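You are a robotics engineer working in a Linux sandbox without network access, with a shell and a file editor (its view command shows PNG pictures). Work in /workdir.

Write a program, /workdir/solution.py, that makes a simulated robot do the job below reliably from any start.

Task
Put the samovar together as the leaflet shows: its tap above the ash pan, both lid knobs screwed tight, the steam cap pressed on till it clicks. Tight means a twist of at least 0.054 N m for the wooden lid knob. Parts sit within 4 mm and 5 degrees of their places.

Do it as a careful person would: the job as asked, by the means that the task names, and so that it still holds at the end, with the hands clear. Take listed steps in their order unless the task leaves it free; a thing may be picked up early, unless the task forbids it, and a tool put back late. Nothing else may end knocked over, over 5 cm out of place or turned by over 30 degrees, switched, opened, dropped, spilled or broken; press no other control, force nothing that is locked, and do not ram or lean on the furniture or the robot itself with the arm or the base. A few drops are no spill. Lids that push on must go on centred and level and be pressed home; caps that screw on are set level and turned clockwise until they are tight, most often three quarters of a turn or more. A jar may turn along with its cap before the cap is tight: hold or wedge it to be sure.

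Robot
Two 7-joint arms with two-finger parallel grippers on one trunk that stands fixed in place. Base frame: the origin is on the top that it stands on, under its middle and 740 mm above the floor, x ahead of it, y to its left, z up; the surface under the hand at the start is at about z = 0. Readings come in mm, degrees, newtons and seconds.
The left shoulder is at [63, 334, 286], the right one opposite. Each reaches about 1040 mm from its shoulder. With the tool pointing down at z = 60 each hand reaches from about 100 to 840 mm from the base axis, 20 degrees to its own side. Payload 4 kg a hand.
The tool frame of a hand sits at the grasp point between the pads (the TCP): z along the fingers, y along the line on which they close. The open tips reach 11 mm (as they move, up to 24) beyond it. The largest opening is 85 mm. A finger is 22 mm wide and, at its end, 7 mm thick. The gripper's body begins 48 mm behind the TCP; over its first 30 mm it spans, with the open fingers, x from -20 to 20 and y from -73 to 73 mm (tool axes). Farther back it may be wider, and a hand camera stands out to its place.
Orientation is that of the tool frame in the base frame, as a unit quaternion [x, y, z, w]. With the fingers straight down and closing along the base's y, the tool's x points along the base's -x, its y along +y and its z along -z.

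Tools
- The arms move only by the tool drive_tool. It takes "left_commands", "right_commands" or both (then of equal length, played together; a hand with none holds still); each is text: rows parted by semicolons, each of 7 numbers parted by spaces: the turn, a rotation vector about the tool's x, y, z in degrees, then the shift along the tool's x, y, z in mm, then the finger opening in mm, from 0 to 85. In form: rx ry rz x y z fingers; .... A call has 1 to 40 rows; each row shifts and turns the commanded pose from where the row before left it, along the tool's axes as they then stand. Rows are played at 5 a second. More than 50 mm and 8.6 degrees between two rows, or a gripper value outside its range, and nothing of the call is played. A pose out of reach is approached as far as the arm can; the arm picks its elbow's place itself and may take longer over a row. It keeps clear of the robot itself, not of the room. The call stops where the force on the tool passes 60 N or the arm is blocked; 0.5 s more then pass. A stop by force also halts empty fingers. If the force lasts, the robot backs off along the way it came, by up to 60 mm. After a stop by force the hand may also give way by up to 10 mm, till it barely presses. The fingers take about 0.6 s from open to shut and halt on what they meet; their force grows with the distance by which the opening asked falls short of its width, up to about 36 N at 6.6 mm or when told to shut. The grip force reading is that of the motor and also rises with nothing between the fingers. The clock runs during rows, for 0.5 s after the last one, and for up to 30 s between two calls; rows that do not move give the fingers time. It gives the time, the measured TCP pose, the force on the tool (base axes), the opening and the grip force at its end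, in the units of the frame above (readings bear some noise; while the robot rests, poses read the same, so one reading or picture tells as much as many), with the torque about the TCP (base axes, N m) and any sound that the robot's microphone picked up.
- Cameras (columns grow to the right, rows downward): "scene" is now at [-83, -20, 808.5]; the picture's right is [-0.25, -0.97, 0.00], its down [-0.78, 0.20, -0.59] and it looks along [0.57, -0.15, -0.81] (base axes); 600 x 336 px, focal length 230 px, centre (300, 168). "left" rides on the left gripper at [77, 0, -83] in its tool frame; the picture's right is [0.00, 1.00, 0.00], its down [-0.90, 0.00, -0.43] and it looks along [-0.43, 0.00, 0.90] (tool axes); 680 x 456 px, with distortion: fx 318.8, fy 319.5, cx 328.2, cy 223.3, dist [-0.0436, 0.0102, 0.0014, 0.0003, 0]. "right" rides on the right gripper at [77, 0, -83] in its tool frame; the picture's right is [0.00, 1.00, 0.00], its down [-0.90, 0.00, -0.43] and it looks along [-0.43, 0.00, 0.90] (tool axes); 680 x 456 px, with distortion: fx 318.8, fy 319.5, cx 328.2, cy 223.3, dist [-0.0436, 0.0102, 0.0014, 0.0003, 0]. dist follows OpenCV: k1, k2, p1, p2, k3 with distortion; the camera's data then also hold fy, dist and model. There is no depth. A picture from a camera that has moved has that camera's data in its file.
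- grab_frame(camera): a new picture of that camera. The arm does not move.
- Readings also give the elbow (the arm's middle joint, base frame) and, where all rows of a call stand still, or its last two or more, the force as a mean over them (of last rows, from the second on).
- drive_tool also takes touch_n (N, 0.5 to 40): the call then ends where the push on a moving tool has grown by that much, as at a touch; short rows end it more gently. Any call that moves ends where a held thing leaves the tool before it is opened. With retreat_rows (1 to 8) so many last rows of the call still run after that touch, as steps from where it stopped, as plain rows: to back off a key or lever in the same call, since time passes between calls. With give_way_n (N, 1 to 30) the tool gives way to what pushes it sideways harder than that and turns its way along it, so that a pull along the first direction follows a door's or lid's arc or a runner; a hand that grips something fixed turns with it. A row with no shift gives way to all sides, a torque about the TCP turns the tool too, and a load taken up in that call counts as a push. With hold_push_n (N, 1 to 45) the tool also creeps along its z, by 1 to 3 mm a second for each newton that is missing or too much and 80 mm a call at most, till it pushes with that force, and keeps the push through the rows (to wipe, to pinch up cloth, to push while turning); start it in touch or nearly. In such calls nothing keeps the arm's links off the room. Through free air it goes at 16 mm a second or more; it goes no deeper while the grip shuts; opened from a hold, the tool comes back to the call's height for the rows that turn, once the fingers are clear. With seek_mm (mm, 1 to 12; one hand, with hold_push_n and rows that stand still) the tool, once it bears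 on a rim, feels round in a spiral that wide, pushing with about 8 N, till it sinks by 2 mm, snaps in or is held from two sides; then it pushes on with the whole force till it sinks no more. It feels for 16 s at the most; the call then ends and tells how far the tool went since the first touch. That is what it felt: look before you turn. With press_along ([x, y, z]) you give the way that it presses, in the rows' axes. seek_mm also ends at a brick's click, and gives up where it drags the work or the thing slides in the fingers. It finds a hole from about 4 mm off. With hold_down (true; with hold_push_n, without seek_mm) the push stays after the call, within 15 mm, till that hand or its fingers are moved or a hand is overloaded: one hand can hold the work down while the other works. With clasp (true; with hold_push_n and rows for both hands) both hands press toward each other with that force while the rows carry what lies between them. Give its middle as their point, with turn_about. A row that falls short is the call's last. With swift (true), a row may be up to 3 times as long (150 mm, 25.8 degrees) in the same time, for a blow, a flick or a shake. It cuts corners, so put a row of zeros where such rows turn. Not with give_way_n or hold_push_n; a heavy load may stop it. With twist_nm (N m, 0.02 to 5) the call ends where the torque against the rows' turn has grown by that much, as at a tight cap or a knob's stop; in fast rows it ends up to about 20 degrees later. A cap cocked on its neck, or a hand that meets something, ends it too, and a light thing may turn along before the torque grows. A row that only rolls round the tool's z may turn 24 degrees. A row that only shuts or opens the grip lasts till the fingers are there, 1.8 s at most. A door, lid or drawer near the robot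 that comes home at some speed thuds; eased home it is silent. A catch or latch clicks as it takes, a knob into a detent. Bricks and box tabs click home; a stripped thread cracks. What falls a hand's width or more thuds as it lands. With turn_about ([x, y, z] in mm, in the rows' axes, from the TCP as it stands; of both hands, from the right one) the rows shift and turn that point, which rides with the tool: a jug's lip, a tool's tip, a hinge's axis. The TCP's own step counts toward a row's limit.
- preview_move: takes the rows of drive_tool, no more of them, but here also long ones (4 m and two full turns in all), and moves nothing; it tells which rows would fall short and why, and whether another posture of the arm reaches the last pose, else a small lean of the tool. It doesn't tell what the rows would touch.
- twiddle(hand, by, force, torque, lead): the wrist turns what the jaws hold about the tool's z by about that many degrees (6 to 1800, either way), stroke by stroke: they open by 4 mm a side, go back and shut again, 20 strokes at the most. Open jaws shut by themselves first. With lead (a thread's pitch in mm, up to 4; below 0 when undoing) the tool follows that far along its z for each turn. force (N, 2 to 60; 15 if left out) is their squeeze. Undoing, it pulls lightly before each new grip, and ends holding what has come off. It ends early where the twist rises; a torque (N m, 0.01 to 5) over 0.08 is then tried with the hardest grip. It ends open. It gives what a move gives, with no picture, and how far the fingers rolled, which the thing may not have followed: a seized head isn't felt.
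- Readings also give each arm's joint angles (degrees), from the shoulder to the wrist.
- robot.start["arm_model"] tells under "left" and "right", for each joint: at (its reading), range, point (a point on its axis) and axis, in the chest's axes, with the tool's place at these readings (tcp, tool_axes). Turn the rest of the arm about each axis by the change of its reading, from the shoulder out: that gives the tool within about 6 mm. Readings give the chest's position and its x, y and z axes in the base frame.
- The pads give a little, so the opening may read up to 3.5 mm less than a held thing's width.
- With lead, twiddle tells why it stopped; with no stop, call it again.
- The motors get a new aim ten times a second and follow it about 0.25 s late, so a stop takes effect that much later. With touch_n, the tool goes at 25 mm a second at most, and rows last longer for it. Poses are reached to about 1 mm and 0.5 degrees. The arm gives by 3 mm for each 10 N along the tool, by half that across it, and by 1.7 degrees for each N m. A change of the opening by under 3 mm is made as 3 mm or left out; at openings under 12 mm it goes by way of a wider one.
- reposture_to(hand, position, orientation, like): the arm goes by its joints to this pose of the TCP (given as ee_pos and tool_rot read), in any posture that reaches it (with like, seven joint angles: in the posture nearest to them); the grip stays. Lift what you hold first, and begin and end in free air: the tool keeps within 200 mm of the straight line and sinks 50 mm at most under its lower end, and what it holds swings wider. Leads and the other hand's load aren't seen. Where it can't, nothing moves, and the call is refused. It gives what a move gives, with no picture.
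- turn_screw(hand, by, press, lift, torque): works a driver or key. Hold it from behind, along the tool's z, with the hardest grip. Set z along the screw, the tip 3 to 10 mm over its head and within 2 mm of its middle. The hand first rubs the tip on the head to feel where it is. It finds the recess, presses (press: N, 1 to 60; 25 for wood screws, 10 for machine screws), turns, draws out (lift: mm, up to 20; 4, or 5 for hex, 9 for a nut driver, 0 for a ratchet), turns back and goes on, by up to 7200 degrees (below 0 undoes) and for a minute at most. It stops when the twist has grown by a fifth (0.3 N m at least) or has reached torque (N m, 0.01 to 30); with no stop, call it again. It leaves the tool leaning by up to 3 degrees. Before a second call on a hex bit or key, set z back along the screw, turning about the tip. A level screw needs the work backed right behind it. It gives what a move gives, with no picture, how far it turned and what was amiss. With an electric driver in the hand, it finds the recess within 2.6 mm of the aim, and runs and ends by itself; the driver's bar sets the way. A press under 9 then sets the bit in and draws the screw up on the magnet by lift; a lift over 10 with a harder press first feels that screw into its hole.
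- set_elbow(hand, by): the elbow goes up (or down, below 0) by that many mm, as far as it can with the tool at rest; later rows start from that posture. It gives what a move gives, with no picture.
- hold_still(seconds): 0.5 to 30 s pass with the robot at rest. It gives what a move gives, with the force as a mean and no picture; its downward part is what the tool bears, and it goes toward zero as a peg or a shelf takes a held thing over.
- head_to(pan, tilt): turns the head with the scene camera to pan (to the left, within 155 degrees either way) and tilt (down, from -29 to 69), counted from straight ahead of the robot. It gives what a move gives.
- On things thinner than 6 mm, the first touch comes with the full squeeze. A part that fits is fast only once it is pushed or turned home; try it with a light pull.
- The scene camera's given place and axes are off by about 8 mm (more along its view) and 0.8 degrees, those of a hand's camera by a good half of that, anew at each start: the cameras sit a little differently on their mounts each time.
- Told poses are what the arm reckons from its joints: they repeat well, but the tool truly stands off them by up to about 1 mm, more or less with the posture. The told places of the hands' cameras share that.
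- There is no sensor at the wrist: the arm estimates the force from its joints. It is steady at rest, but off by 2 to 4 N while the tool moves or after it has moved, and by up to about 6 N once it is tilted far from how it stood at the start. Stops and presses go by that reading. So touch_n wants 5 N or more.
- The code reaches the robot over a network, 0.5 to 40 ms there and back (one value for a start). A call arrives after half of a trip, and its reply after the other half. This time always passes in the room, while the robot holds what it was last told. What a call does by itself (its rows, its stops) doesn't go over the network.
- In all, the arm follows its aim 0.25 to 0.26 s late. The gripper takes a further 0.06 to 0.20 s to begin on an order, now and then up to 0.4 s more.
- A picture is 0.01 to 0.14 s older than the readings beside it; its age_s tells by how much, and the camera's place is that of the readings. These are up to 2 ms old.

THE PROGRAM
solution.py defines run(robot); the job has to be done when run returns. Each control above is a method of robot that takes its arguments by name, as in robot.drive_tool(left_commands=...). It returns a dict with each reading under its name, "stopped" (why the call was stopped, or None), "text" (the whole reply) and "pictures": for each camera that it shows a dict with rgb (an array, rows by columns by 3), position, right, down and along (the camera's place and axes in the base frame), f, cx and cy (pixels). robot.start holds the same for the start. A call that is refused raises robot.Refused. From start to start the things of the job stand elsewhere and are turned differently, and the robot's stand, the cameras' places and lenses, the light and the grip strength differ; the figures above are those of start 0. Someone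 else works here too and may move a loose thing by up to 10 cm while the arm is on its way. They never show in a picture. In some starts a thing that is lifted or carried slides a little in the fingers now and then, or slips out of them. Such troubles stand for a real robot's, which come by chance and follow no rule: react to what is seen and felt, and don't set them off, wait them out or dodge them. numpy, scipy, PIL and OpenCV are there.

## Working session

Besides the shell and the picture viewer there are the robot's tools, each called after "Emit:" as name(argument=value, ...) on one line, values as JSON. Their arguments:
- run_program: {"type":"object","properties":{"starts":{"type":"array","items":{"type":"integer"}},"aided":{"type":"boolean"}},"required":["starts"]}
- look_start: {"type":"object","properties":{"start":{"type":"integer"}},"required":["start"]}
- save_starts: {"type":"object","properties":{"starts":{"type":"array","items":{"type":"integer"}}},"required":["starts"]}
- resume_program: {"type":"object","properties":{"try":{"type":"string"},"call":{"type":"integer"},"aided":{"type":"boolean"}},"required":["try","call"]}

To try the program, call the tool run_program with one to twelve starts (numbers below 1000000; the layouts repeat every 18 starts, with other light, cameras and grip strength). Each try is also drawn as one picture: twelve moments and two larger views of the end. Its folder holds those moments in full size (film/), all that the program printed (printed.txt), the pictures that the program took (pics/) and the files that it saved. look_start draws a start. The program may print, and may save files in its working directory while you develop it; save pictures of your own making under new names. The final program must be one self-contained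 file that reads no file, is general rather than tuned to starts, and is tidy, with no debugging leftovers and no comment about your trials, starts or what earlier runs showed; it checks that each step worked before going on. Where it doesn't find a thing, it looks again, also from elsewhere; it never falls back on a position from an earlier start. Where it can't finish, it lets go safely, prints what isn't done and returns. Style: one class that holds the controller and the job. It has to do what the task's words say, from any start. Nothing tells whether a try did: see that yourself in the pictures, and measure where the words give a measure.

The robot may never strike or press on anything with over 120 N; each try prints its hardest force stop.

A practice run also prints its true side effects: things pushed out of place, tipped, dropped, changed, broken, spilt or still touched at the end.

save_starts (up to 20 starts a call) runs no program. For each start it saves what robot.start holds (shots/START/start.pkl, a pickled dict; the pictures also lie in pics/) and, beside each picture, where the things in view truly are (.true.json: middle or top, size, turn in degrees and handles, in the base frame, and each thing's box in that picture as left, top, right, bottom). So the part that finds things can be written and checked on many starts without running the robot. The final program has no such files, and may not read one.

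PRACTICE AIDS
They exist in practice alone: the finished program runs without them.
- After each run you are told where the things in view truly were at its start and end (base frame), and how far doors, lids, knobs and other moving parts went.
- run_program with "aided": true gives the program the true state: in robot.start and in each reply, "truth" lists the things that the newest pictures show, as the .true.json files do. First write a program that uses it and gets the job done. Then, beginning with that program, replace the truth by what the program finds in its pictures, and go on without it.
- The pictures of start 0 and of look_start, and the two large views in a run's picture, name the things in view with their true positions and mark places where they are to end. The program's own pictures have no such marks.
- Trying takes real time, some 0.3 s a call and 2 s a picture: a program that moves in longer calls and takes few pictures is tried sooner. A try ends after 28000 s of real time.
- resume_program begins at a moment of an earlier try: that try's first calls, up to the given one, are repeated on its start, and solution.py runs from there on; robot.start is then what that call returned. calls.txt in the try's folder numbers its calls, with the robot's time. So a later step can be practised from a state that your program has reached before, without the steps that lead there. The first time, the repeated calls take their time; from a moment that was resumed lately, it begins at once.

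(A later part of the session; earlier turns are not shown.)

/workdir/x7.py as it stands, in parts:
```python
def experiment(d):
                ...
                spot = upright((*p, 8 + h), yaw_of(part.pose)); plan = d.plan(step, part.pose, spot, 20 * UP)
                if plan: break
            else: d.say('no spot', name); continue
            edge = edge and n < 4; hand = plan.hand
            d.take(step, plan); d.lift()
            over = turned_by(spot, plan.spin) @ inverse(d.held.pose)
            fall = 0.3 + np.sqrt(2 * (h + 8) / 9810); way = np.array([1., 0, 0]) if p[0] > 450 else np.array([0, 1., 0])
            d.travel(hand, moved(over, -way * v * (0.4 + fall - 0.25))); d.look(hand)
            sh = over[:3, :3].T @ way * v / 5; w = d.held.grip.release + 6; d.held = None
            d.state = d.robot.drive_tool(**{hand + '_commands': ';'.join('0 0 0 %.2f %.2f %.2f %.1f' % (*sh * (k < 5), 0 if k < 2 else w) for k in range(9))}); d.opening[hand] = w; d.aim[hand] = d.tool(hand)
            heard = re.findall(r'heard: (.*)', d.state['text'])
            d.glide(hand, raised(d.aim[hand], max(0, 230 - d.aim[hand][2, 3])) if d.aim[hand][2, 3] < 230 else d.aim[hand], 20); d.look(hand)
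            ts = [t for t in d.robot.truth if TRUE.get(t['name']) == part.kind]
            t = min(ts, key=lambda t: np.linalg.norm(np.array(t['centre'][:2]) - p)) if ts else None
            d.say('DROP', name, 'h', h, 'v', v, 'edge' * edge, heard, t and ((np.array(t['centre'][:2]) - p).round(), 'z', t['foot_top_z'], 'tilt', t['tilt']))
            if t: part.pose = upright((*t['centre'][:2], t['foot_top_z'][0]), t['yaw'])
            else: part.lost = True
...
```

```bash
cd /workdir && sed -i 's/w = d.held.grip.release + 6;/w = min(85, d.held.grip.release + 6);/' x7.py && cat src/c_vision.py src/c_wsearch.py src/d_arm.py src/e_steps.py
```

```text
# ---------------------------------------------------------------- pictures

MOUNT_LEEWAY = np.array([4, 4, 5, 0.6, 0.6, 0.6])
FIXED_POINT = 128


def make_view(picture, mount=np.eye(4)):
    """A picture with its lens, its camera's pose and its smoothed colours."""
    told = np.eye(4)
    u, _, vt = np.linalg.svd(np.array([picture['right'], picture['down'], picture['along']]).T)
    told[:3, :3], told[:3, 3] = u @ vt, picture['position']
    rgb = np.ascontiguousarray(picture['rgb'])
    lab = cv2.cvtColor(cv2.GaussianBlur(rgb.astype(np.float32) / 255, (0, 0), 0.8), cv2.COLOR_RGB2Lab)
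    lab = (lab * np.float32([1.0, 1.5, 1.5]) * FIXED_POINT).astype(np.int16)
    return Record(rgb=rgb, lab=lab, told=told, pose=told @ mount, screens=[], free=None,
                  focal=np.array([picture['f'], picture.get('fy', picture['f'])]),
                  centre=np.array([picture['cx'], picture['cy']]), size=np.array(rgb.shape[1::-1]),
                  dist=np.array(picture.get('dist', np.zeros(5)), float))


def project(view, points):
    local = (points - view.pose[:3, 3]) @ view.pose[:3, :3]
    depth = np.maximum(local[..., 2], 1e-3)
    x, y = np.clip(local[..., 0] / depth, -2, 2), np.clip(local[..., 1] / depth, -2, 2)
    k1, k2, p1, p2, _ = view.dist
    r2 = x * x + y * y
    grow = 1 + r2 * (k1 + k2 * r2)
    bent = [x * grow + 2 * p1 * x * y + p2 * (r2 + 2 * x * x), y * grow + 2 * p2 * x * y + p1 * (r2 + 2 * y * y)]
    return np.stack(bent, -1) * view.focal + view.centre


def in_picture(view, pixels, margin=4):
    return ((pixels > margin) & (pixels < view.size - 1 - margin)).all(-1)


def sample(image, pixels):
    grid = pixels.astype(np.float32).reshape(len(pixels), -1, 2)
    values = cv2.remap(image, grid, None, cv2.INTER_LINEAR, borderMode=cv2.BORDER_REPLICATE)
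    return values.reshape(pixels.shape[:-1] + image.shape[2:]) / np.float32(FIXED_POINT)


def shown_edges(view, body, pose, others=()):
    """Indices and weights of the body's edge samples that the view shows, about 3 pixels apart."""
    rows, eye = body.rows, view.pose[:3, 3]
    sight = carry(inverse(pose), eye) - rows[:, :3]
    first, second = (sight * rows[:, 6:9]).sum(1) > 0, (sight * rows[:, 9:12]).sum(1) > 0
    weight = np.where(first != second, 1.0, rows[:, 12] * first) * ~body.seam
    index = np.flatnonzero(weight)
    pixels = project(view, carry(pose, rows[index, :3]))
    index = index[in_picture(view, pixels)]
    clear = carry(pose, rows[index, :3] + 1.3 * unit(rows[index, 6:9] + rows[index, 9:12]))
    for other, place in [*view.screens, (body, pose), *others]:
        if len(index):
            keep = ~blocked(other, place, clear, eye)
            index, clear = index[keep], clear[keep]
    index = index[np.argsort(-weight[index], kind='stable')]
    cells = (project(view, carry(pose, rows[index, :3])) // 2.5).astype(int) @ [1, 1000]
    index = index[np.unique(cells, return_index=True)[1]]
    return index, weight[index]


def edge_pixels(view, rows, pose):
    """Edge samples as points in the room, as pixels, and as normals in the picture."""
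    turn = np.swapaxes(pose[..., :3, :3], -1, -2)
    points = rows[:, :3] @ turn + pose[..., None, :3, 3]
    pixels = project(view, points)
    tangent = unit(project(view, points + 0.1 * rows[:, 3:6] @ turn) - pixels)
    return points, pixels, tangent[..., ::-1] * [1, -1]


def edge_strength(view, pixels, normals):
    """How strongly the picture changes across, rather than along, the given edges."""
    across, along = (np.linalg.norm(sample(view.lab, pixels + way) - sample(view.lab, pixels - way), axis=-1) / 2
                     for way in (normals, normals[..., ::-1] * [1, -1]))
    return np.maximum(across - along, 0)


def match_edges(view, pixels, normals, scale):
    """For each edge sample, the offset along its normal to the likeliest edge in the picture, and its worth."""
    offsets = np.arange(-np.ceil(2.5 * scale + 1), np.ceil(2.5 * scale + 1) + 0.1, 0.5)
    strength = edge_strength(view, pixels[:, None] + offsets[:, None] * normals[:, None], normals[:, None])
    left, middle, right = strength[:, :-2], strength[:, 1:-1], strength[:, 2:]
    worth = middle ** 2 / (middle ** 2 + 9) * ((middle >= left) & (middle > right))
    best = (worth * middle ** 0.3 * np.exp(-0.5 * (offsets[1:-1] / (1.3 * scale)) ** 2)).argmax(1)
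    at = np.arange(len(best)), best
    fine = 0.25 * (left[at] - right[at]) / np.minimum(left[at] - 2 * middle[at] + right[at], -1e-6)
    return offsets[1:-1][best] + np.clip(fine, -0.25, 0.25), worth[at]


def sweep_edges(view, pixels, normals, weight, reach):
    """Like match_edges, but for the one shift of all samples together that puts most of them on edges."""
    line = np.linspace(-reach, reach, 25)
    shifts, stride = np.stack(np.meshgrid(line, line), -1).reshape(-1, 2), len(pixels) // 120 + 1
    strength = edge_strength(view, pixels[::stride] + shifts[:, None], normals[::stride])
    scores = strength / (strength + 5) @ weight[::stride] / weight[::stride].sum()
    return normals @ shifts[scores.argmax()], np.full(len(pixels), scores.max() - np.median(scores))


def pixel_slopes(view, points, normals):
    """How far each point's pixel moves along its normal for a millimetre along each base axis."""
    pixels = project(view, points)
    return np.stack([((project(view, points + step) - pixels) * normals).sum(1) for step in np.eye(3) * 0.1], 1) * 10


def track(body, pose, leeway, pivot=None):
    """A body whose pose may be fitted; the leeway is in mm and degrees along and about the pivot's axes."""
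    return Record(body=body, first=pose, pose=pose, leeway=np.maximum(leeway, 1e-3), change=np.zeros(6),
                  pivot=frame(pose[:3, 3]) if pivot is None else pivot, score=0.0, seen=0.0)


def fit(tracks, views, others=(), scales=(4, 3, 2, 1.5, 1, 1, 0.8), mount=None):
    """Move the tracks, and the camera's mount if one is given, until their edges lie on those in the views."""
    count = 6 * len(tracks) + 6
    stiffness = np.concatenate([t.leeway for t in tracks] + [MOUNT_LEEWAY if mount else np.full(6, 1e-3)]) ** -2.0
    shown = {}
    for turn, scale in enumerate(scales):
        change = np.concatenate([t.change for t in tracks] + [mount.change if mount else np.zeros(6)])
        normal, pull = np.diag(stiffness), -stiffness * change
        for number, thing in enumerate(tracks):
            slots = np.r_[6 * number:6 * number + 6, count - 6:count]
            around = [*others, *[(t.body, t.pose) for t in tracks if t is not thing]]
            found = thing.seen = 0.0
            for place, view in enumerate(views):
                if turn % 3 == 0:
                    shown[number, place] = shown_edges(view, thing.body, thing.pose, around)
                index, weight = shown[number, place]
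                if len(index) < 8:
                    continue
                points, pixels, normals = edge_pixels(view, thing.body.rows[index], thing.pose)
                if scale > 3:
                    offsets, worth = sweep_edges(view, pixels, normals, weight, scale)
                else:
                    offsets, worth = match_edges(view, pixels, normals, scale)
                slopes = pixel_slopes(view, points, normals)
                rates = np.c_[rates_about(thing.pivot, points, slopes), -rates_about(view.pose, points, slopes)]
                found += (weight * worth * np.exp(-0.5 * (offsets / 1.2) ** 2)).sum()
                thing.seen += weight.sum()
                doubt = 1 + (offsets / scale) ** 2 if scale <= 3 else 1 + 4 * np.mean(offsets ** 2) / scale ** 2
                weight = weight * worth / (doubt ** 2 * min(scale, 1.5) ** 2 * (2 + weight.sum() / 100))
                normal[np.ix_(slots, slots)] += rates.T @ (rates * weight[:, None])
                pull[slots] += rates.T @ (weight * offsets)
            thing.score = found / max(thing.seen, 8)
        change = (change + np.linalg.solve(normal, pull)).reshape(-1, 6)
        for thing, own in zip(tracks, change):
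            thing.change = own
            thing.pose = thing.pivot @ frame(own[:3], own[3:]) @ inverse(thing.pivot) @ thing.first
        if mount:
            mount.change = change[-1]
            for view in views:
                view.pose = view.told @ frame(mount.change[:3], mount.change[3:])
    return tracks[0]


def rates_about(pivot, points, slopes):
    """How far the pixels move for a shift along, and a turn about, each of the pivot's axes."""
    turning = np.radians(np.cross(points - pivot[:3, 3], slopes))
    return np.c_[slopes @ pivot[:3, :3], turning @ pivot[:3, :3]]


def likeliest(views, body, pose, spans, others=(), pivot=None):
    """The pose that puts most of the body's edges on edges in the views; spans give (reach, step) for each freedom."""
    lines = [step * np.arange(-(reach // step), reach // step + 1) for reach, step in
             (spans.get(freedom, (0, 1)) for freedom in ('x', 'y', 'z', 'roll', 'pitch', 'yaw'))]
    changes = np.stack(np.meshgrid(*lines), -1).reshape(-1, 6)
    moves, pivot = np.tile(np.eye(4), (len(changes), 1, 1)), frame(pose[:3, 3]) if pivot is None else pivot
    moves[:, :3, 3], moves[:, :3, :3] = changes[:, :3], Rotation.from_rotvec(changes[:, 3:], degrees=True).as_matrix()
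    poses, total = pivot @ moves @ inverse(pivot) @ pose, -1e-6 * np.abs(changes).sum(1)
    for view in views:
        index, weight = shown_edges(view, body, pose, others)
        if len(index) >= 8:
            stride = len(index) // 150 + 1
            strength = edge_strength(view, *edge_pixels(view, body.rows[index[::stride]], poses)[1:])
            total += strength ** 2 / (strength ** 2 + 9) @ weight[::stride] * stride
    return poses[total.argmax()]


def facing(views, kind, pose):
    """The pose turned so that a round part's marks lie where the views show them."""
    if kind not in ('grate', 'boiler', 'lid', 'teapot'):
        return pose
    return likeliest(views, marks_of(kind), pose, dict(yaw=(180, 1.5)), pivot=pose)


def recess_contrast(view, foot):
    """How much darker the middle of the foot's front wall looks than its ends; None if the view does not show it."""
    patches = carry(foot, np.stack(np.meshgrid([-1.5, 0, 1.5], [-42], [35, 37.5, 40]), -1).reshape(-1, 3)
                    + np.array([-36, -20, 0, 20, 36])[:, None, None] * [1, 0, 0])
    eye, pixels = view.pose[:3, 3], project(view, patches)
    if (unit(patches[2, 4] - eye) @ foot[:3, 1] < 0.35 or not in_picture(view, pixels).all()
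            or any(blocked(*screen, patches[:, 4], eye).any() for screen in view.screens)):
        return None
    light = np.log(sample(view.lab, pixels)[..., 0].mean(1) + 5)
    return min(light[0] - light[1:3].mean(), light[4] - light[2:4].mean())


# ---------------------------------------------------------------- searching the table

BOARD = 8.0
LEAFLET_HEIGHT = 280
YAWS = {'foot': range(0, 90, 5), 'ash pan': range(0, 360, 10), 'boiler': range(0, 360, 8), 'teapot': range(0, 360, 8),
        'tap plug': range(0, 180, 20)}


@lru_cache(maxsize=None)
def outline_of(kind):
    """Samples of the level edges that a part shows from above, as rows of point and tangent."""
    body = body_of(kind)
    above = make_view(dict(rgb=np.zeros((400, 400, 3), np.uint8), right=(1, 0, 0), down=(0, -1, 0), along=(0, 0, -1),
                           position=(0, 0, 900), f=900, cx=200, cy=200))
    index, weight = shown_edges(above, body, np.eye(4))
    rows = body.rows[np.sort(index[weight == 1])]
    rows = rows[np.abs(rows[:, 5]) < 0.5, :6]
    return rows[np.unique(np.linspace(0, len(rows) - 1, 70).astype(int))]


def free_pixels(view):
    """A mask of the pixels that the robot's hand leaves free."""
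    mask = np.full(view.size[::-1], FIXED_POINT, np.uint8)
    for body, pose in view.screens:
        points = carry(pose, body.skin[::3])
        for pixel in project(view, points[carry(inverse(view.pose), points)[:, 2] > 25]):
            cv2.circle(mask, (int(pixel[0]), int(pixel[1])), 13, 0, -1)
    return mask


def area_under(views):
    """The lowest and highest corner of the part of the table that the views look down on."""
    eyes = np.array([view.pose[:2, 3] for view in views])
    return np.array([eyes.min(0) - 330, eyes.max(0) + 330])


def level_edges(views, area, height):
    """A level plane in 2 mm cells: how well (in per cent) the views show an edge there in each of 8 directions."""
    count = ((area[1] - area[0]) // 2).astype(int)
    sums = np.zeros((3, *count[::-1]), np.float32)
    for view in views:
        below = view.pose[:2, 3] - area[0]
        low, high = (np.clip((below + side * 330) // 2, 0, count).astype(int) for side in (-1, 1))
        if (high - low).min() < 3:
            continue
        lines = [area[0, i] + 2.0 * np.arange(low[i], high[i]) for i in (0, 1)]
        grid = np.stack(np.meshgrid(*lines, [height]), -1)[:, :, 0].astype(np.float32)
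        pixels = project(view, grid)
        nearness = np.maximum(1 - ((grid[..., :2] - area[0] - below) ** 2).sum(-1) / 330 ** 2, 0)
        weight = sample(view.free, pixels) * in_picture(view, pixels) * nearness
        lab = sample(view.lab, pixels)
        dx, dy = cv2.Sobel(lab, -1, 1, 0, scale=1 / 8), cv2.Sobel(lab, -1, 0, 1, scale=1 / 8)
        xx, xy, yy = (np.einsum('ijk,ijk->ij', a, b) for a, b in ((dx, dx), (dx, dy), (dy, dy)))
        sums[:, low[1]:high[1], low[0]:high[0]] += [(yy - xx) * weight / (xx + yy + 30),
                                                    -2 * xy * weight / (xx + yy + 30), weight]
    even, odd = sums[:2] / (sums[2] + 0.6)
    return [(100 * np.maximum(np.cos(angle) * even + np.sin(angle) * odd, -0.3)).astype(np.int8)
            for angle in np.arange(8, dtype=np.float32) * np.pi / 4]


def outline_map(level, kind, floor):
    """For each cell, how well the kind's outline matches the levels when it stands there, and at which yaw."""
    heights = np.round((outline_of(kind)[:, 2] + floor) / 4) * 4
    depth, width = level(heights[0])[0].shape
    best, best_yaw = np.zeros((2, depth, width), np.int16)
    rim = 64
    for yaw in YAWS.get(kind, [0]):
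        rows = carry(upright((0, 0, 0), yaw), outline_of(kind).reshape(-1, 2, 3))
        places = np.round(rows[:, 0, :2] / 2).astype(int) + rim
        ways = np.round(np.arctan2(rows[:, 1, 1], rows[:, 1, 0]) * 8 / np.pi).astype(int) % 8
        match = np.zeros((depth, width), np.int16)
        for (x, y), way, height in zip(places, ways, heights):
            match[rim:-rim, rim:-rim] += level(height)[way][y:y + depth - 2 * rim, x:x + width - 2 * rim]
        best_yaw[match > best] = yaw
        best = np.maximum(best, match)
    return best / np.float32(100 * len(heights)), best_yaw


def peaks(score, yaw, area, floor, count):
    """Upright poses at the highest peaks of a map."""
    score = score.copy()
    for _ in range(count):
        row, column = np.unravel_index(score.argmax(), score.shape)
        yield upright((*(area[0] + 2 * np.array([column, row])), floor), yaw[row, column]), score[row, column]
        cv2.circle(score, (int(column), int(row)), 9, -1, -1)


def rough_place(views, kind):
    """Where a large round part stands, from views whose camera may be off by a centimetre."""
    total, area, slack = 0, area_under(views), cv2.getStructuringElement(cv2.MORPH_ELLIPSE, (11, 11))
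    for view in views:
        score, yaw = outline_map(lru_cache(maxsize=None)(partial(level_edges, [view], area)), kind, BOARD)
        total = total + cv2.GaussianBlur(cv2.dilate(score, slack), (0, 0), 2) ** 3
    return next(peaks(total, yaw, area, BOARD, 1))[0]


def feature_points(views):
    """Points in the room at which printed or patterned marks show in two views."""
    finder, found = cv2.SIFT_create(1200), []
    for view in views:
        marks, looks = finder.detectAndCompute(view.rgb, view.free)
        if len(marks) > 1:
            lens = np.array([[view.focal[0], 0, view.centre[0]], [0, view.focal[1], view.centre[1]], [0, 0, 1]])
            flat = cv2.undistortPoints(cv2.KeyPoint_convert(marks)[:, None], lens, view.dist)[:, 0]
            found.append((view.pose[:3, 3], unit(np.c_[flat, np.ones(len(flat))] @ view.pose[:3, :3].T), looks))
    points = [np.zeros((0, 3))]
    for (eye, rays, looks), (other_eye, other_rays, other_looks) in combinations(found, 2):
        pairs = np.array([(a.queryIdx, a.trainIdx) for a, b in cv2.BFMatcher().knnMatch(looks, other_looks, 2)
                          if a.distance < 0.75 * b.distance], int).reshape(-1, 2)
        first, second = rays[pairs[:, 0]], other_rays[pairs[:, 1]]
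        normal = np.cross(first, second)
        reach = (np.cross(other_eye - eye, second) * normal).sum(1) / np.maximum((normal ** 2).sum(1), 1e-9)
        sound = (np.abs(unit(normal) @ (other_eye - eye)) < 1.5) & (np.linalg.norm(normal, axis=1) > 0.08)
        points.append((eye + reach[:, None] * first)[sound & (reach > 120)])
    return np.vstack(points)


def leaflet_face(views):
    """Points all over the standing leaflet's face: the steep plane that bears the most marks."""
    points = feature_points(views)
    points = thinned(points[(points[:, 2] > 25) & (points[:, 2] < LEAFLET_HEIGHT)], 6)
    if len(points) < 30:
        return np.zeros((0, 3))
    a, b, c = points[np.random.default_rng(0).integers(len(points), size=(3, 400))]
    normals = unit(np.cross(b - a, c - a))
    near = np.abs(((points - a[:, None]) * normals[:, None]).sum(2)) < 4
    steep = np.linalg.norm(normals[:, :2], axis=1) > 0.6
    points = points[near[(near.sum(1) * steep).argmax()]]
    middle = points.mean(0)
    normal = np.linalg.svd(points - middle, full_matrices=False)[2][2]
    across = unit(np.cross(UP, normal))
    slope = np.cross(normal, across)
    if len(points) < 30 or slope[2] < 0.6:
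        return np.zeros((0, 3))
    left, right = np.percentile((points - middle) @ across, [2, 98])
    return np.array([middle + across * side + slope * (height - middle[2]) / slope[2]
                     for side in np.arange(left - 50, right + 60, 10) for height in range(0, LEAFLET_HEIGHT, 10)])


# ---------------------------------------------------------------- the arms

HANDS = ('right', 'left')
SHOULDER = {'left': np.array([60, 330, 285.8]), 'right': np.array([60, -330, 285.8])}
SENSE = {'left': np.array([-1, 1, 1, 1, 1, 1, 1]), 'right': np.array([1, 1, -1, 1, -1, 1, -1])}
LOWEST = np.array([-175, -126, -175, 2, -175, -117, -175])
HIGHEST = np.array([175, 126, 175, 145, 175, 117, 175])
UPPER_ARM, FOREARM, WRIST_TO_TCP = 420.8, 314.4, 309.5
CAMERA = np.array([77.0, 0.0, -83.0])


def pointing_down(at, yaw, lean=0.0, roll=0.0):
    """A tool pose with the fingers down, leant about their closing line and rolled across it."""
    return upright(at, yaw) @ frame(turn=(roll, 0, 0)) @ frame(turn=(0, 180 + lean, 0))


def heading_of(pose):
    """The yaw of a tool that points down."""
    return np.degrees(np.arctan2(-pose[0, 1], pose[1, 1]))


def joint_angles(hand, pose):
    """The angles that reach the pose with the elbow high, and their least distance from a limit."""
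    shoulder, wrist = SHOULDER[hand], carry(pose, -WRIST_TO_TCP * UP)
    span = np.linalg.norm(wrist - shoulder)
    if not 200 < span < UPPER_ARM + FOREARM - 4:
        return None, -1.0
    line = (wrist - shoulder) / span
    along = (UPPER_ARM ** 2 - FOREARM ** 2 + span ** 2) / (2 * span)
    upward, swing = unit(UP - line * line[2]), np.radians(np.arange(-40, 41, 5))[:, None]
    outward = np.cos(swing) * upward + np.sin(swing) * np.cross(line, upward)
    upper = unit(along * line + np.sqrt(UPPER_ARM ** 2 - along ** 2) * outward)
    back = upper[:, :2] @ line[:2] < 0
    first = np.c_[np.arctan2(upper[:, 1], upper[:, 0]) + np.pi * back, np.arccos(upper[:, 2]) * (1 - 2 * back)]
    turn = Rotation.from_euler('ZY', first)
    lower = turn.inv().apply(unit(wrist - shoulder - UPPER_ARM * upper))
    second = np.c_[np.arctan2(lower[:, 1], lower[:, 0]), np.arccos(lower[:, 2])]
    rest = (turn * Rotation.from_euler('ZY', second)).inv().as_matrix() @ (pose[:3, :3] * [-1, -1, 1])
    third = np.c_[np.arctan2(rest[:, 1, 2], rest[:, 0, 2]), np.arccos(np.clip(rest[:, 2, 2], -1, 1)),
                  np.arctan2(rest[:, 2, 1], -rest[:, 2, 0])]
    angles = wrap(np.degrees(np.c_[first, second, third]) * SENSE[hand])
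    margins = np.minimum(angles - LOWEST, HIGHEST - angles).min(1)
    best = np.argmax(np.minimum(margins, 15) - np.degrees(np.abs(swing[:, 0])) / 10)
    return angles[best], margins[best]


def arm_at(hand, angles):
    """The tool's pose at these angles, and points along the middle of the arm's links."""
    angles = np.asarray(angles, float) * SENSE[hand]
    pose, joints = frame(SHOULDER[hand]), [SHOULDER[hand]]
    for turns, length in zip(np.split(angles, [2, 4]), (UPPER_ARM, FOREARM, WRIST_TO_TCP)):
        pose[:3, :3] = pose[:3, :3] @ Rotation.from_euler('ZYZ'[:len(turns)], turns, degrees=True).as_matrix()
        pose[:3, 3] += pose[:3, 2] * length
        joints.append(pose[:3, 3].copy())
    joints[-1] = carry(pose, -170 * UP)
    return pose @ upright((0, 0, 0), 180), np.vstack([spaced(a, b, 40) for a, b in zip(joints, joints[1:])])


def looking_at(point, distance, yaw, lean):
    """The tool pose that shows the point in the open part of the hand camera's picture."""
    pose = pointing_down((0, 0, 0), yaw, lean)
    sight = np.array([-np.sin(np.radians(17.5)), 0, np.cos(np.radians(17.5))])
    return moved(pose, point - carry(pose, CAMERA + distance * sight))


def higher_postures(hand, angles):
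    """The posture and ever higher ones: straight up while that is in reach, then drawn back at the shoulder."""
    postures = [np.array(angles)]
    for _ in range(6):
        higher, margin = joint_angles(hand, raised(arm_at(hand, postures[-1])[0], 60))
        if margin < 3 or np.abs(higher - postures[-1]).max() > 45:
            higher = np.clip(postures[-1] + [0, -7, 0, 0, 0, 7, 0], LOWEST + 2, HIGHEST - 2)
        postures.append(higher)
    return [tuple(posture.tolist()) for posture in postures]


def wrist_first_or_last(start, end):
    """Stops between two postures that leave a long turn of the last joint to a quicker move of its own."""
    change = np.subtract(end, start)
    spare = np.sign(change[6]) * (abs(change[6]) - np.abs(change[:6]).max())
    if spare * np.sign(change[6]) < 30:
        return [[]]
    return [[(*start[:6], start[6] + spare)], [(*end[:6], end[6] - spare)], []]


# ---------------------------------------------------------------- the leaflet's steps

ALL_ROUND = tuple(range(0, 360, 30))
TENTHS = tuple(range(0, 360, 36))
HALVES = (0, 180)


def step(name, base, seat, depth, grips, alike=(0,), **more):
    """A part's seat on its base, how deep it goes in, its grips, and the turns that leave it looking alike.

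    It may also have a way in other than downward, a height at which it rests proud until it is fastened, a choice of
    spins at its seat, a firmer push, less slack to slide in the fingers, and a yaw that it is set ahead by because
    tightening the knobs drags it back.
    """
    usual = dict(kind=name, way=-UP, proud=0.0, spins=alike, push=5, slack=16, ahead=0.0)
    return Record(name=name, base=base, seat=np.array(seat), depth=depth, grips=grips, alike=alike, **{**usual, **more})


def pinches(at, width, bite, yaws=(0,), leans=(0, -10, 10, -20, 20), roll=0, spare=14, about=(0,), cost=0):
    """Grips as tool poses in the part's frame, with the finger tips a bite beyond the point that they pinch.

    A part that is held by its middle is a little nearer to the camera's side than its outline suggests.
    """
    return [Record(pose=upright((0, 0, 0), turn) @ pointing_down(at, yaw, lean, roll if yaw < 180 else -roll)
                   @ frame(UP * (bite - finger_reach(width))), width=width, cost=cost + abs(lean) / 4,
                   pinch=frame(UP * (finger_reach(width) - bite), (0, -lean, 0)),
                   bias=frame((0 if any(at[:2]) else 0.7, 0, 0)),
                   opening=min(width + spare, 85), release=min(width + spare - 6, 85))
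            for turn in about for yaw in yaws for lean in leans]


STEPS = [
    step('ash pan', 'foot', (0, -19.3, 20), 69, way=np.array([0.0, 1.0, 0.0]),
         grips=[*pinches((0, -41, 13), 15.8, 7, [90], (-10, -15, -20)),
                *pinches((0, -41, 13), 15.8, 7, [270], (10, 15, 20))], slack=10),
    step('grate', 'foot', (0, 0, 62.5), 21.5, pinches((0, 0, 20), 14, 12), TENTHS),
    step('boiler', 'foot', (0, 0, 72.3), 12, pinches((0, 60.6, 115), 3, 20, HALVES, (0, -10, 10), roll=8, spare=28,
                                                     about=(0, 45, 135, 180, 225, 315)), ahead=1.5),
    step('tap plug', 'boiler', (0, -95, 28.7), 21.3, pinches((0, 0, 38), 27.8, 7, [90]), HALVES, ahead=1.5),
    step('flue pipe', 'boiler', (0, 0, 19.7), 13, pinches((0, 0, 138), 41.8, 13), ALL_ROUND),
    step('lid', 'boiler', (0, 0, 118), 43, pinches((0, 0, 16), 49.6, 2.5, range(45, 360, 90), [0]), slack=4,
         ahead=3.0),
    step('steam cap', 'lid', (0, 44, 12.5), 7, pinches((0, 0, 9), 15.8, 5), ALL_ROUND,
         proud=2.2, spins=(90, 270), push=12, slack=9),
    *[step(side + ' knob', 'lid', (x, 0, 12.5), 9, pinches((0, 0, 16), 20.8, 8, leans=[0]), ALL_ROUND,
           kind='knob', proud=4.2, spins=HALVES, push=12, slack=12) for side, x in (('left', -47), ('right', 47))],
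    step('crown', 'flue pipe', (0, 0, 135.8), 14, pinches((0, 0, 36), 76.6, 9), ALL_ROUND),
    step('teapot', 'crown', (0, 0, 33.7), 7,
         grips=[*pinches((55.5, 0, 35), 8, 14, [0], (0, -10, 10)), *pinches((55.5, 0, 35), 8, 14, [180], [0], cost=8)]),
    step('strainer', 'teapot', (0, 0, 34.3), 31.7, pinches((0, 0, 37), 53.8, 4), ALL_ROUND),
    step('teapot lid', 'strainer', (0, 0, 34.3), 6.3, pinches((0, 0, 24), 13.4, 5.5), ALL_ROUND, slack=8),
]


def hover_height(step, grip):
    """How far above its grip the hand is well clear of the part, or has lifted it clear."""
    return max(body_of(step.kind).rows[:, 2].max() + 45 - grip.pose[2, 3], 12 - step.depth * step.way[2])
```

```bash
cd /workdir && sed -n 1,370p src/f_job.py
```

```text
# ---------------------------------------------------------------- the controller and the job

STANDING = np.array([5, 5, 1, 0, 0, 5])
ON_ITS_LEVEL = np.array([5, 5, 0.3, 0, 0, 5])
SEATED = np.array([3, 3, 1, 1.5, 1.5, 4])
SLIDING = np.array([0.5, 0.3, 2, 1, 3, 0.7])
FINE = (2, 1.5, 1, 1, 0.8)
LARGEST_FIRST = ('boiler', 'lid', 'crown', 'foot', 'teapot', 'teapot lid', 'strainer', 'grate', 'flue pipe', 'ash pan',
                 'knob', 'steam cap', 'tap plug')
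LANDMARKS = LARGEST_FIRST[:5]
CONVINCING = {'knob': 0.52, 'steam cap': 0.52, 'tap plug': 0.33}
STATIONS = [('left', (500, 120)), ('right', (450, -450)), ('right', (540, -170)), ('right', (500, 80)),
            ('right', (220, -140)), ('left', (540, 330)), ('left', (280, 200)), ('right', (250, -560)),
            ('left', (350, 560))]
PECKS = [np.zeros(2)] + [radius * np.array([np.cos(angle), np.sin(angle)]) for radius, count in ((1.1, 5), (2.2, 7))
                         for angle in np.arange(count) * 4 * np.pi / count]
STROKE, KNOB_TORQUE = 90, 0.1
ALLOWED = 0.85
ATTEMPTS = 7


class Setback(Exception):
    """Something went wrong that another attempt may mend."""


class DeadEnd(Exception):
    """The job cannot be finished."""


class SamovarAssembler:
    def __init__(self, robot):
        self.robot, self.state = robot, robot.start
        self.opening = dict.fromkeys(HANDS, 85.0)
        self.aim = {hand: self.tool(hand) for hand in HANDS}
        self.mounts = {hand: Record(change=np.zeros(6), known=False) for hand in HANDS}
        self.parts = {name: Record(name=name, kind=kind, body=body_of(kind), pose=None, home=None, lost=True,
                                   seated=name == 'foot', decoys=[])
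                      for name, kind in [('foot', 'foot')] + [(step.name, step.kind) for step in STEPS]}
        self.foot = self.parts['foot']
        self.leaflet = np.zeros((0, 3))
        self.overview = []
        self.held = None
        self.started = self.front_known = self.snapped = False

    # ------------------------------------------------------------ moving

    def tool(self, hand):
        pose = frame(self.state[hand + '_ee_pos'])
        pose[:3, :3] = Rotation.from_quat(self.state[hand + '_tool_rot']).as_matrix()
        return pose

    def drive(self, hand, steps, **options):
        """Play steps, each a pose relative to the one before; tells whether the call was stopped."""
        rows = [' '.join('%.3f' % v for v in [*turn_of(s), *s[:3, 3], self.opening[hand]]) for s in steps]
        self.state = self.robot.drive_tool(**{hand + '_commands': ';'.join(rows)}, **options)
        aims, tool, stopped = list(accumulate([self.aim[hand], *steps], np.matmul)), self.tool(hand), self.state['stopped']
        if stopped and "row's line" in stopped:
            line = unit((aims[-1] - aims[0])[:3, 3])
            nearest = min(aims, key=partial(distance, tool))
            self.aim[hand] = moved(nearest, line * ((tool - nearest)[:3, 3] @ line))
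        else:
            self.aim[hand] = tool if stopped or distance(aims[-1], tool) > 3 else aims[-1]
        for sound in re.findall(r'\b(snap|click|pop)\b', ' '.join(re.findall(r'heard:(.*)', self.state['text']))):
            self.snapped = sound != 'pop'
        return stopped

    def glide(self, hand, goal, pace=25.0, **options):
        """Move straight to a pose nearby, by so many mm a row; tells whether the call was stopped."""
        change = inverse(self.aim[hand]) @ goal
        shift, turn = change[:3, 3], turn_of(change)
        count = int(np.clip(np.ceil(max(np.linalg.norm(shift) / pace, np.linalg.norm(turn) / 8.4) - 0.01), 0, 39))
        poses = [frame(shift * share, turn * share) for share in np.linspace(0, 1, count + 1)]
        return self.drive(hand, [inverse(a) @ b for a, b in zip(poses, poses[1:])] + [np.eye(4)], **options)

    def jaws(self, hand, opening):
        self.opening[hand] = opening
        self.drive(hand, [np.eye(4)])
        return self.state[hand + '_width']

    def roll(self, hand, angle):
        """Turn the last joint by an angle."""
        count = min(int(abs(angle) // 8.4) + 1, 39)
        if self.drive(hand, [frame(turn=UP * angle * SENSE[hand][6] / count)] * count + [np.eye(4)]):
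            raise Setback('the wrist was stopped')

    def known(self, *ignored):
        """The parts whose places are known, but for the one in hand."""
        return [part for part in self.parts.values()
                if not part.lost and not any(part is other for other in (*ignored, self.held and self.held.part))]

    def obstacles(self, *ignored):
        """A search tree of points on the things around, and on the robot's posts."""
        posts = [lathe([(0, 0), (radius, 0), (radius, height), (0, height)], (x, y, 0)).rows[::12, :3] for
                 x, y, radius, height in ((0, 0, 45, 130), (-110, 0, 30, 800), (60, 330, 55, 220), (60, -330, 55, 220))]
        return cKDTree(np.vstack([self.leaflet, *posts, *[carry(p.pose, p.body.skin) for p in self.known(*ignored)]]))

    def room_at(self, hand, angles, obstacles):
        """How much room the arm, its hand and their load have at these angles, up to 40 mm."""
        pose, links = arm_at(hand, angles)
        points = hand_body(round(self.state[hand + '_width'])).rough
        if self.held and self.held.hand == hand:
            points = np.vstack([points, carry(self.held.pose, self.held.part.body.rough)])
        points = carry(pose, points)
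        return min(40, points[:, 2].min() - 8, obstacles.query(points, distance_upper_bound=40)[0].min(),
                   obstacles.query(links[4:], distance_upper_bound=105)[0].min() - 65)

    def first_free(self, hand, poses, room):
        """The first of the poses that is within reach and leaves that much room, or None."""
        obstacles = self.obstacles()
        for pose in poses:
            angles, margin = joint_angles(hand, pose)
            if margin > 4 and self.room_at(hand, angles, obstacles) >= room:
                return pose
        return None

    def travel(self, hand, goal):
        """Go to a pose by the joints, by way of higher postures where things are in the way."""
        here, (there, margin) = np.array(self.state[hand + '_joint angles']), joint_angles(hand, goal)
        if margin < 1:
            raise Setback('a pose is out of reach')
        obstacles = self.obstacles()
        needed = min(28, 0.7 * self.room_at(hand, here, obstacles), 0.7 * self.room_at(hand, there, obstacles))
        ups, downs = higher_postures(hand, here), higher_postures(hand, there)

        @lru_cache(maxsize=None)
        def is_clear(a, b):
            between = np.linspace(a, b, int(np.abs(np.subtract(a, b)) @ [4, 4, 3, 3, 2, 2, 1] / 6) + 2)
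            return all(self.room_at(hand, angles, obstacles) >= needed for angles in between)

        ways = ([*ups[:up + 1], *between, *downs[down::-1]]
                for up, down in sorted(product(range(len(ups)), range(len(downs))), key=sum)
                for between in wrist_first_or_last(ups[up], downs[down]))
        way = next((way for way in ways if all(is_clear(a, b) for a, b in zip(way, way[1:]))), None)
        if way is None:
            raise Setback('there is no clear way')
        for before, angles in zip(way, way[1:]):
            if before[:6] == angles[:6]:
                self.roll(hand, angles[6] - before[6])
            else:
                self.reposture(hand, goal if angles is way[-1] else arm_at(hand, angles)[0], angles)
            self.feel_load()
        self.glide(hand, goal)

    def reposture(self, hand, pose, angles):
        self.state = self.robot.reposture_to(hand=hand, position=pose[:3, 3].tolist(), like=list(angles),
                                             orientation=Rotation.from_matrix(pose[:3, :3]).as_quat().tolist())
        self.aim[hand] = self.tool(hand) if self.state['stopped'] else pose
        if self.state['stopped']:
            self.feel_load()
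            raise Setback('the arm was stopped')

    def park(self, hand):
        goal = pointing_down((300, 540 * np.sign(SHOULDER[hand][1]), 380), 180)
        if distance(self.tool(hand), goal) > 20:
            self.travel(hand, goal)

    def make_way_for(self, hand):
        self.park(HANDS[hand == HANDS[0]])

    # ------------------------------------------------------------ seeing

    def look(self, hand):
        change, tool = self.mounts[hand].change, self.tool(hand)
        picture = {**self.robot.grab_frame(camera=hand)['pictures'][hand], 'position': carry(tool, CAMERA)}
        view = make_view(picture, frame(change[:3], change[3:]))
        view.hand, view.tool = hand, tool
        view.screens = [(hand_body(round(self.state[hand + '_width'])), tool)]
        view.free = free_pixels(view)
        if self.held and self.held.hand == hand:
            self.see_load(view)
            view.screens.append((self.held.part.body, self.held.part.pose))
        return view

    def look_all_round(self, hand, spot):
        """Four views from high over a spot, with the wrist turned on between them."""
        self.make_way_for(hand)
        rolls = np.array([-135, -45, 45, 135]) * (1 if self.state[hand + '_joint angles'][6] < 0 else -1)
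        inward = unit(SHOULDER[hand][:2] - spot)
        choices = (joint_angles(hand, pointing_down((*(spot + inward * nearer), height), 180))
                   for nearer in range(0, 600, 40) for height in (max(335, self.stack_top() + 65), 335))
        obstacles = self.obstacles()
        angles = next((angles for angles, margin in choices if margin > 8 and
                       all(self.room_at(hand, [*angles[:6], roll], obstacles) >= 35 for roll in rolls)), None)
        if angles is None:
            return []
        self.opening[hand] = 85
        self.travel(hand, arm_at(hand, [*angles[:6], rolls[0]])[0])
        views = [self.look(hand)]
        for turn in np.diff(rolls):
            self.roll(hand, turn)
            views.append(self.look(hand))
        return views

    def look_from(self, hand, part, sides, lean):
        """Slanting views of a part from close by, from about these bearings."""
        top, views = carry(part.pose, part.body.rough)[:, 2].max(), []
        point = np.r_[part.pose[:2, 3], max(top - 25, (top + part.pose[2, 3]) / 2)]
        for side in sides:
            choices = product((0, 20, -20, 40, -40), (175, 215, 270), (lean, lean + 10, lean - 15))
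            pose = self.first_free(hand, (looking_at(point, away + 0.4 * np.ptp(part.body.rough[:, 0]),
                                                     side + 180 + turn, slant) for turn, away, slant in choices), 30)
            if pose is not None:
                self.travel(hand, pose)
                views.append(self.look(hand))
        return views

    def scenery(self, *ignored):
        return [(part.body, part.pose) for part in self.known(*ignored)]

    def measure(self, part, views, leeway, reach):
        """Fit a part's pose to the views, within a reach of where it is thought to be."""
        others = self.scenery(part)
        spans = dict(x=(reach, 1.5), y=(reach, 1.5), yaw=(42 * (part.kind == 'tap plug' and not part.seated), 6))
        found = fit([track(part.body, likeliest(views, part.body, part.pose, spans, others), leeway)], views, others, FINE)
        found.sure = found.score > 0.85 * CONVINCING.get(part.kind, 0.4)
        return found

    def calibrate(self, hand, views):
        """Find how the camera sits on the hand, from views of the larger parts from several sides."""
        mount, views = self.mounts[hand], [view for view in views if view.hand == hand]
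        parts = [part for part in self.known() if part.kind in LANDMARKS]
        if not views:
            return
        things = ([(part.body, part.pose) for part in parts]
                  or [(body_of(kind), rough_place(views, kind)) for kind in ('lid', 'crown')])
        tracks = [track(body, pose, STANDING * (0.4 if parts else 1.5)) for body, pose in things]
        fit(tracks, views, scales=(() if mount.known else (18, 8, 4)) + FINE, mount=mount)
        mount.known = max(thing.score for thing in tracks) > 0.5
        if not mount.known:
            mount.change = np.zeros(6)
            for view in views:
                view.pose = view.told

    def search(self, parts, views):
        """Look for these parts all over the table."""
        for part in parts:
            part.lost = True
        views = [view for view in views if self.mounts[view.hand].known]
        if not views:
            return
        area = area_under(views)
        level = lru_cache(maxsize=20)(partial(level_edges, views, area))
        for part in sorted(parts, key=lambda part: LARGEST_FIRST.index(part.kind)):
            others, floor = self.scenery(), 0 if part is self.foot else BOARD
            taken = cKDTree(np.vstack([carry(pose, body.skin)[:, :2] for body, pose in others] + [(9e3, 9e3)]))
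            clear = (pose for pose, match in peaks(*outline_map(level, part.kind, floor), area, floor, 25)
                     if match > 0.1 and np.mean(taken.query(carry(pose, part.body.rough)[:, :2])[0] < 3) < 0.2
                     and sum(distance(pose, decoy) < 12 for decoy in part.decoys) < 2)
            fits = []
            for pose in islice(clear, 4):
                near = [view for view in views if np.linalg.norm((view.pose - pose)[:2, 3]) < 330]
                for down in {0, floor * self.started}:
                    rough = fit([track(part.body, raised(pose, -down), ON_ITS_LEVEL)], near, others, (3, 2, 1.5))
                    start = facing(near, part.kind, upright((*rough.pose[:2, 3], floor - down), yaw_of(rough.pose)))
                    fits.append(fit([track(part.body, start, ON_ITS_LEVEL)], near, others, (1.5, 1, 1)))
            best = max(fits, key=lambda found: found.score * min(found.seen, 50), default=None)
            if best and best.score > CONVINCING.get(part.kind, 0.4) and best.seen > 40:
                part.pose, part.lost = upright((*best.pose[:2, 3], best.first[2, 3]), yaw_of(best.pose)), False

    def tour(self, stations):
        """Look from one station after another, and tell after each what has been seen so far."""
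        self.overview = []
        for hand, spot in stations:
            self.overview += self.look_all_round(hand, np.array(spot))
            yield self.overview

    def survey(self):
        """Find the parts, how the cameras sit on the hands, and where the leaflet stands."""
        for hand in HANDS:
            if self.aim[hand][2, 3] < 330:
                self.glide(hand, raised(self.aim[hand], 335 - self.aim[hand][2, 3]))
        for views in islice(self.tour(STATIONS), 3, None):
            for kinds in (LANDMARKS, LARGEST_FIRST):
                for hand in HANDS:
                    self.calibrate(hand, views)
                self.search([part for part in self.parts.values() if part.kind in kinds], views)
            if not len(self.leaflet):
                self.leaflet = leaflet_face([view for view in views if self.mounts[view.hand].known])
            if not any(part.lost for part in self.parts.values()):
                break
        if not any(mount.known for mount in self.mounts.values()):
            raise DeadEnd('the kit cannot be found')
        self.started = True

    def find_again(self, part):
        """Search for a part that is not where it was, from over that place first."""
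        stations = [*STATIONS[1:], STATIONS[0]]
        if part.pose is not None:
            spot = part.pose[:2, 3]
            hand = self.nearest_hand(spot)
            stations[:0] = [(hand, spot + nearer * unit(SHOULDER[hand][:2] - spot)) for nearer in (0, 130)]
        for views in self.tour(stations):
            self.search([part], views[-16:])
            if not part.lost:
                return
        raise DeadEnd('the %s cannot be found' % part.name)

    def find_foot_again(self):
        """Find the foot after it was moved, with whatever it carries."""
        before, riders = self.foot.pose, [part for part in self.parts.values() if part.seated and part is not self.foot]
        for part in riders:
            part.lost = True
        self.find_again(self.foot)
        self.front_known = bool(riders)
        if riders:
            self.foot.pose = min(self.sides_of_foot(), key=lambda side: abs(yaw_of(inverse(before) @ side)))
        for part in riders:
            part.pose, part.lost = self.foot.pose @ inverse(before) @ part.pose, False

    def lose(self, part, reason):
        part.lost, part.seated = True, part is self.foot
        raise Setback(reason)

    def nearest_hand(self, spot):
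        hands = [hand for hand in HANDS if self.mounts[hand].known]
        return min(hands, key=lambda hand: np.linalg.norm(SHOULDER[hand][:2] - spot))

    def sides_of_foot(self):
        return [turned_by(self.foot.pose, turn) for turn in range(0, 360, 90)]

    def find_front(self):
        """Turn the foot's frame so that its front is the wall with the recess for the ash pan."""
        hand = self.nearest_hand(self.foot.pose[:2, 3])
        self.make_way_for(hand)

        def contrast(side, views):
            values = [value for view in views if (value := recess_contrast(view, side)) is not None]
            return np.median(values) if values else 0.1 - 0.02 * side[0, 1]

        seen = []
        for side in sorted(self.sides_of_foot(), key=lambda side: -contrast(side, self.overview)):
            self.foot.pose = side
            views = self.look_from(hand, self.foot, [yaw_of(side) - 90], -28)
            found = self.measure(self.foot, views, ON_ITS_LEVEL, 4.5)
            if views and not found.sure:
                self.lose(self.foot, 'the foot has been moved')
            seen.append((contrast(found.pose, views), found.pose))
            if seen[-1][0] > 0.22:
                break
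        self.foot.pose, self.front_known = max(seen, key=lambda pair: pair[0])[1], True

    # ------------------------------------------------------------ choosing grips

    def stack(self):
        return [part for part in self.known() if part.seated]

    def stack_top(self):
        return max([carry(part.pose, part.body.rough)[:, 2].max() for part in self.stack()], default=0)

    def goal_of(self, step):
        base = self.parts[step.base].pose
        return upright(carry(upright(base[:3, 3], yaw_of(base)), step.seat), yaw_of(self.foot.pose) + step.ahead)

    def option(self, hand, pose, opening, obstacles, lead):
        """How awkward it is to reach the pose from a lead away (infinite if it can't be), and the wrist's angle."""
        (angles, margin), (higher, higher_margin) = joint_angles(hand, pose), joint_angles(hand, moved(pose, lead))
        margin = min(margin, higher_margin)
        if margin < 4 or np.abs(angles - higher).max() > 60:
            return np.inf, 0
        points = carry(pose, hand_body(round(opening)).skin[::3])
        room = min(15, 2 * points[:, 2].min(), obstacles.query(arm_at(hand, angles)[1][4:])[0].min() - 75,
                   *[obstacles.query(points + UP * height, distance_upper_bound=15)[0].min() for height in (0, 20, 40)])
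        return (np.inf if room < 3.5 else 40 / room + 40 / min(margin, 25)), angles[6]

    def plan(self, step, start, goal, lead):
        """The hand, the grip and the turns of start and goal with which a part is best moved; None if there is none."""
        obstacles, best = self.obstacles(self.parts[step.name]), Record(cost=np.inf)
        wrist_range = 120 if step.kind == 'knob' else 180
```

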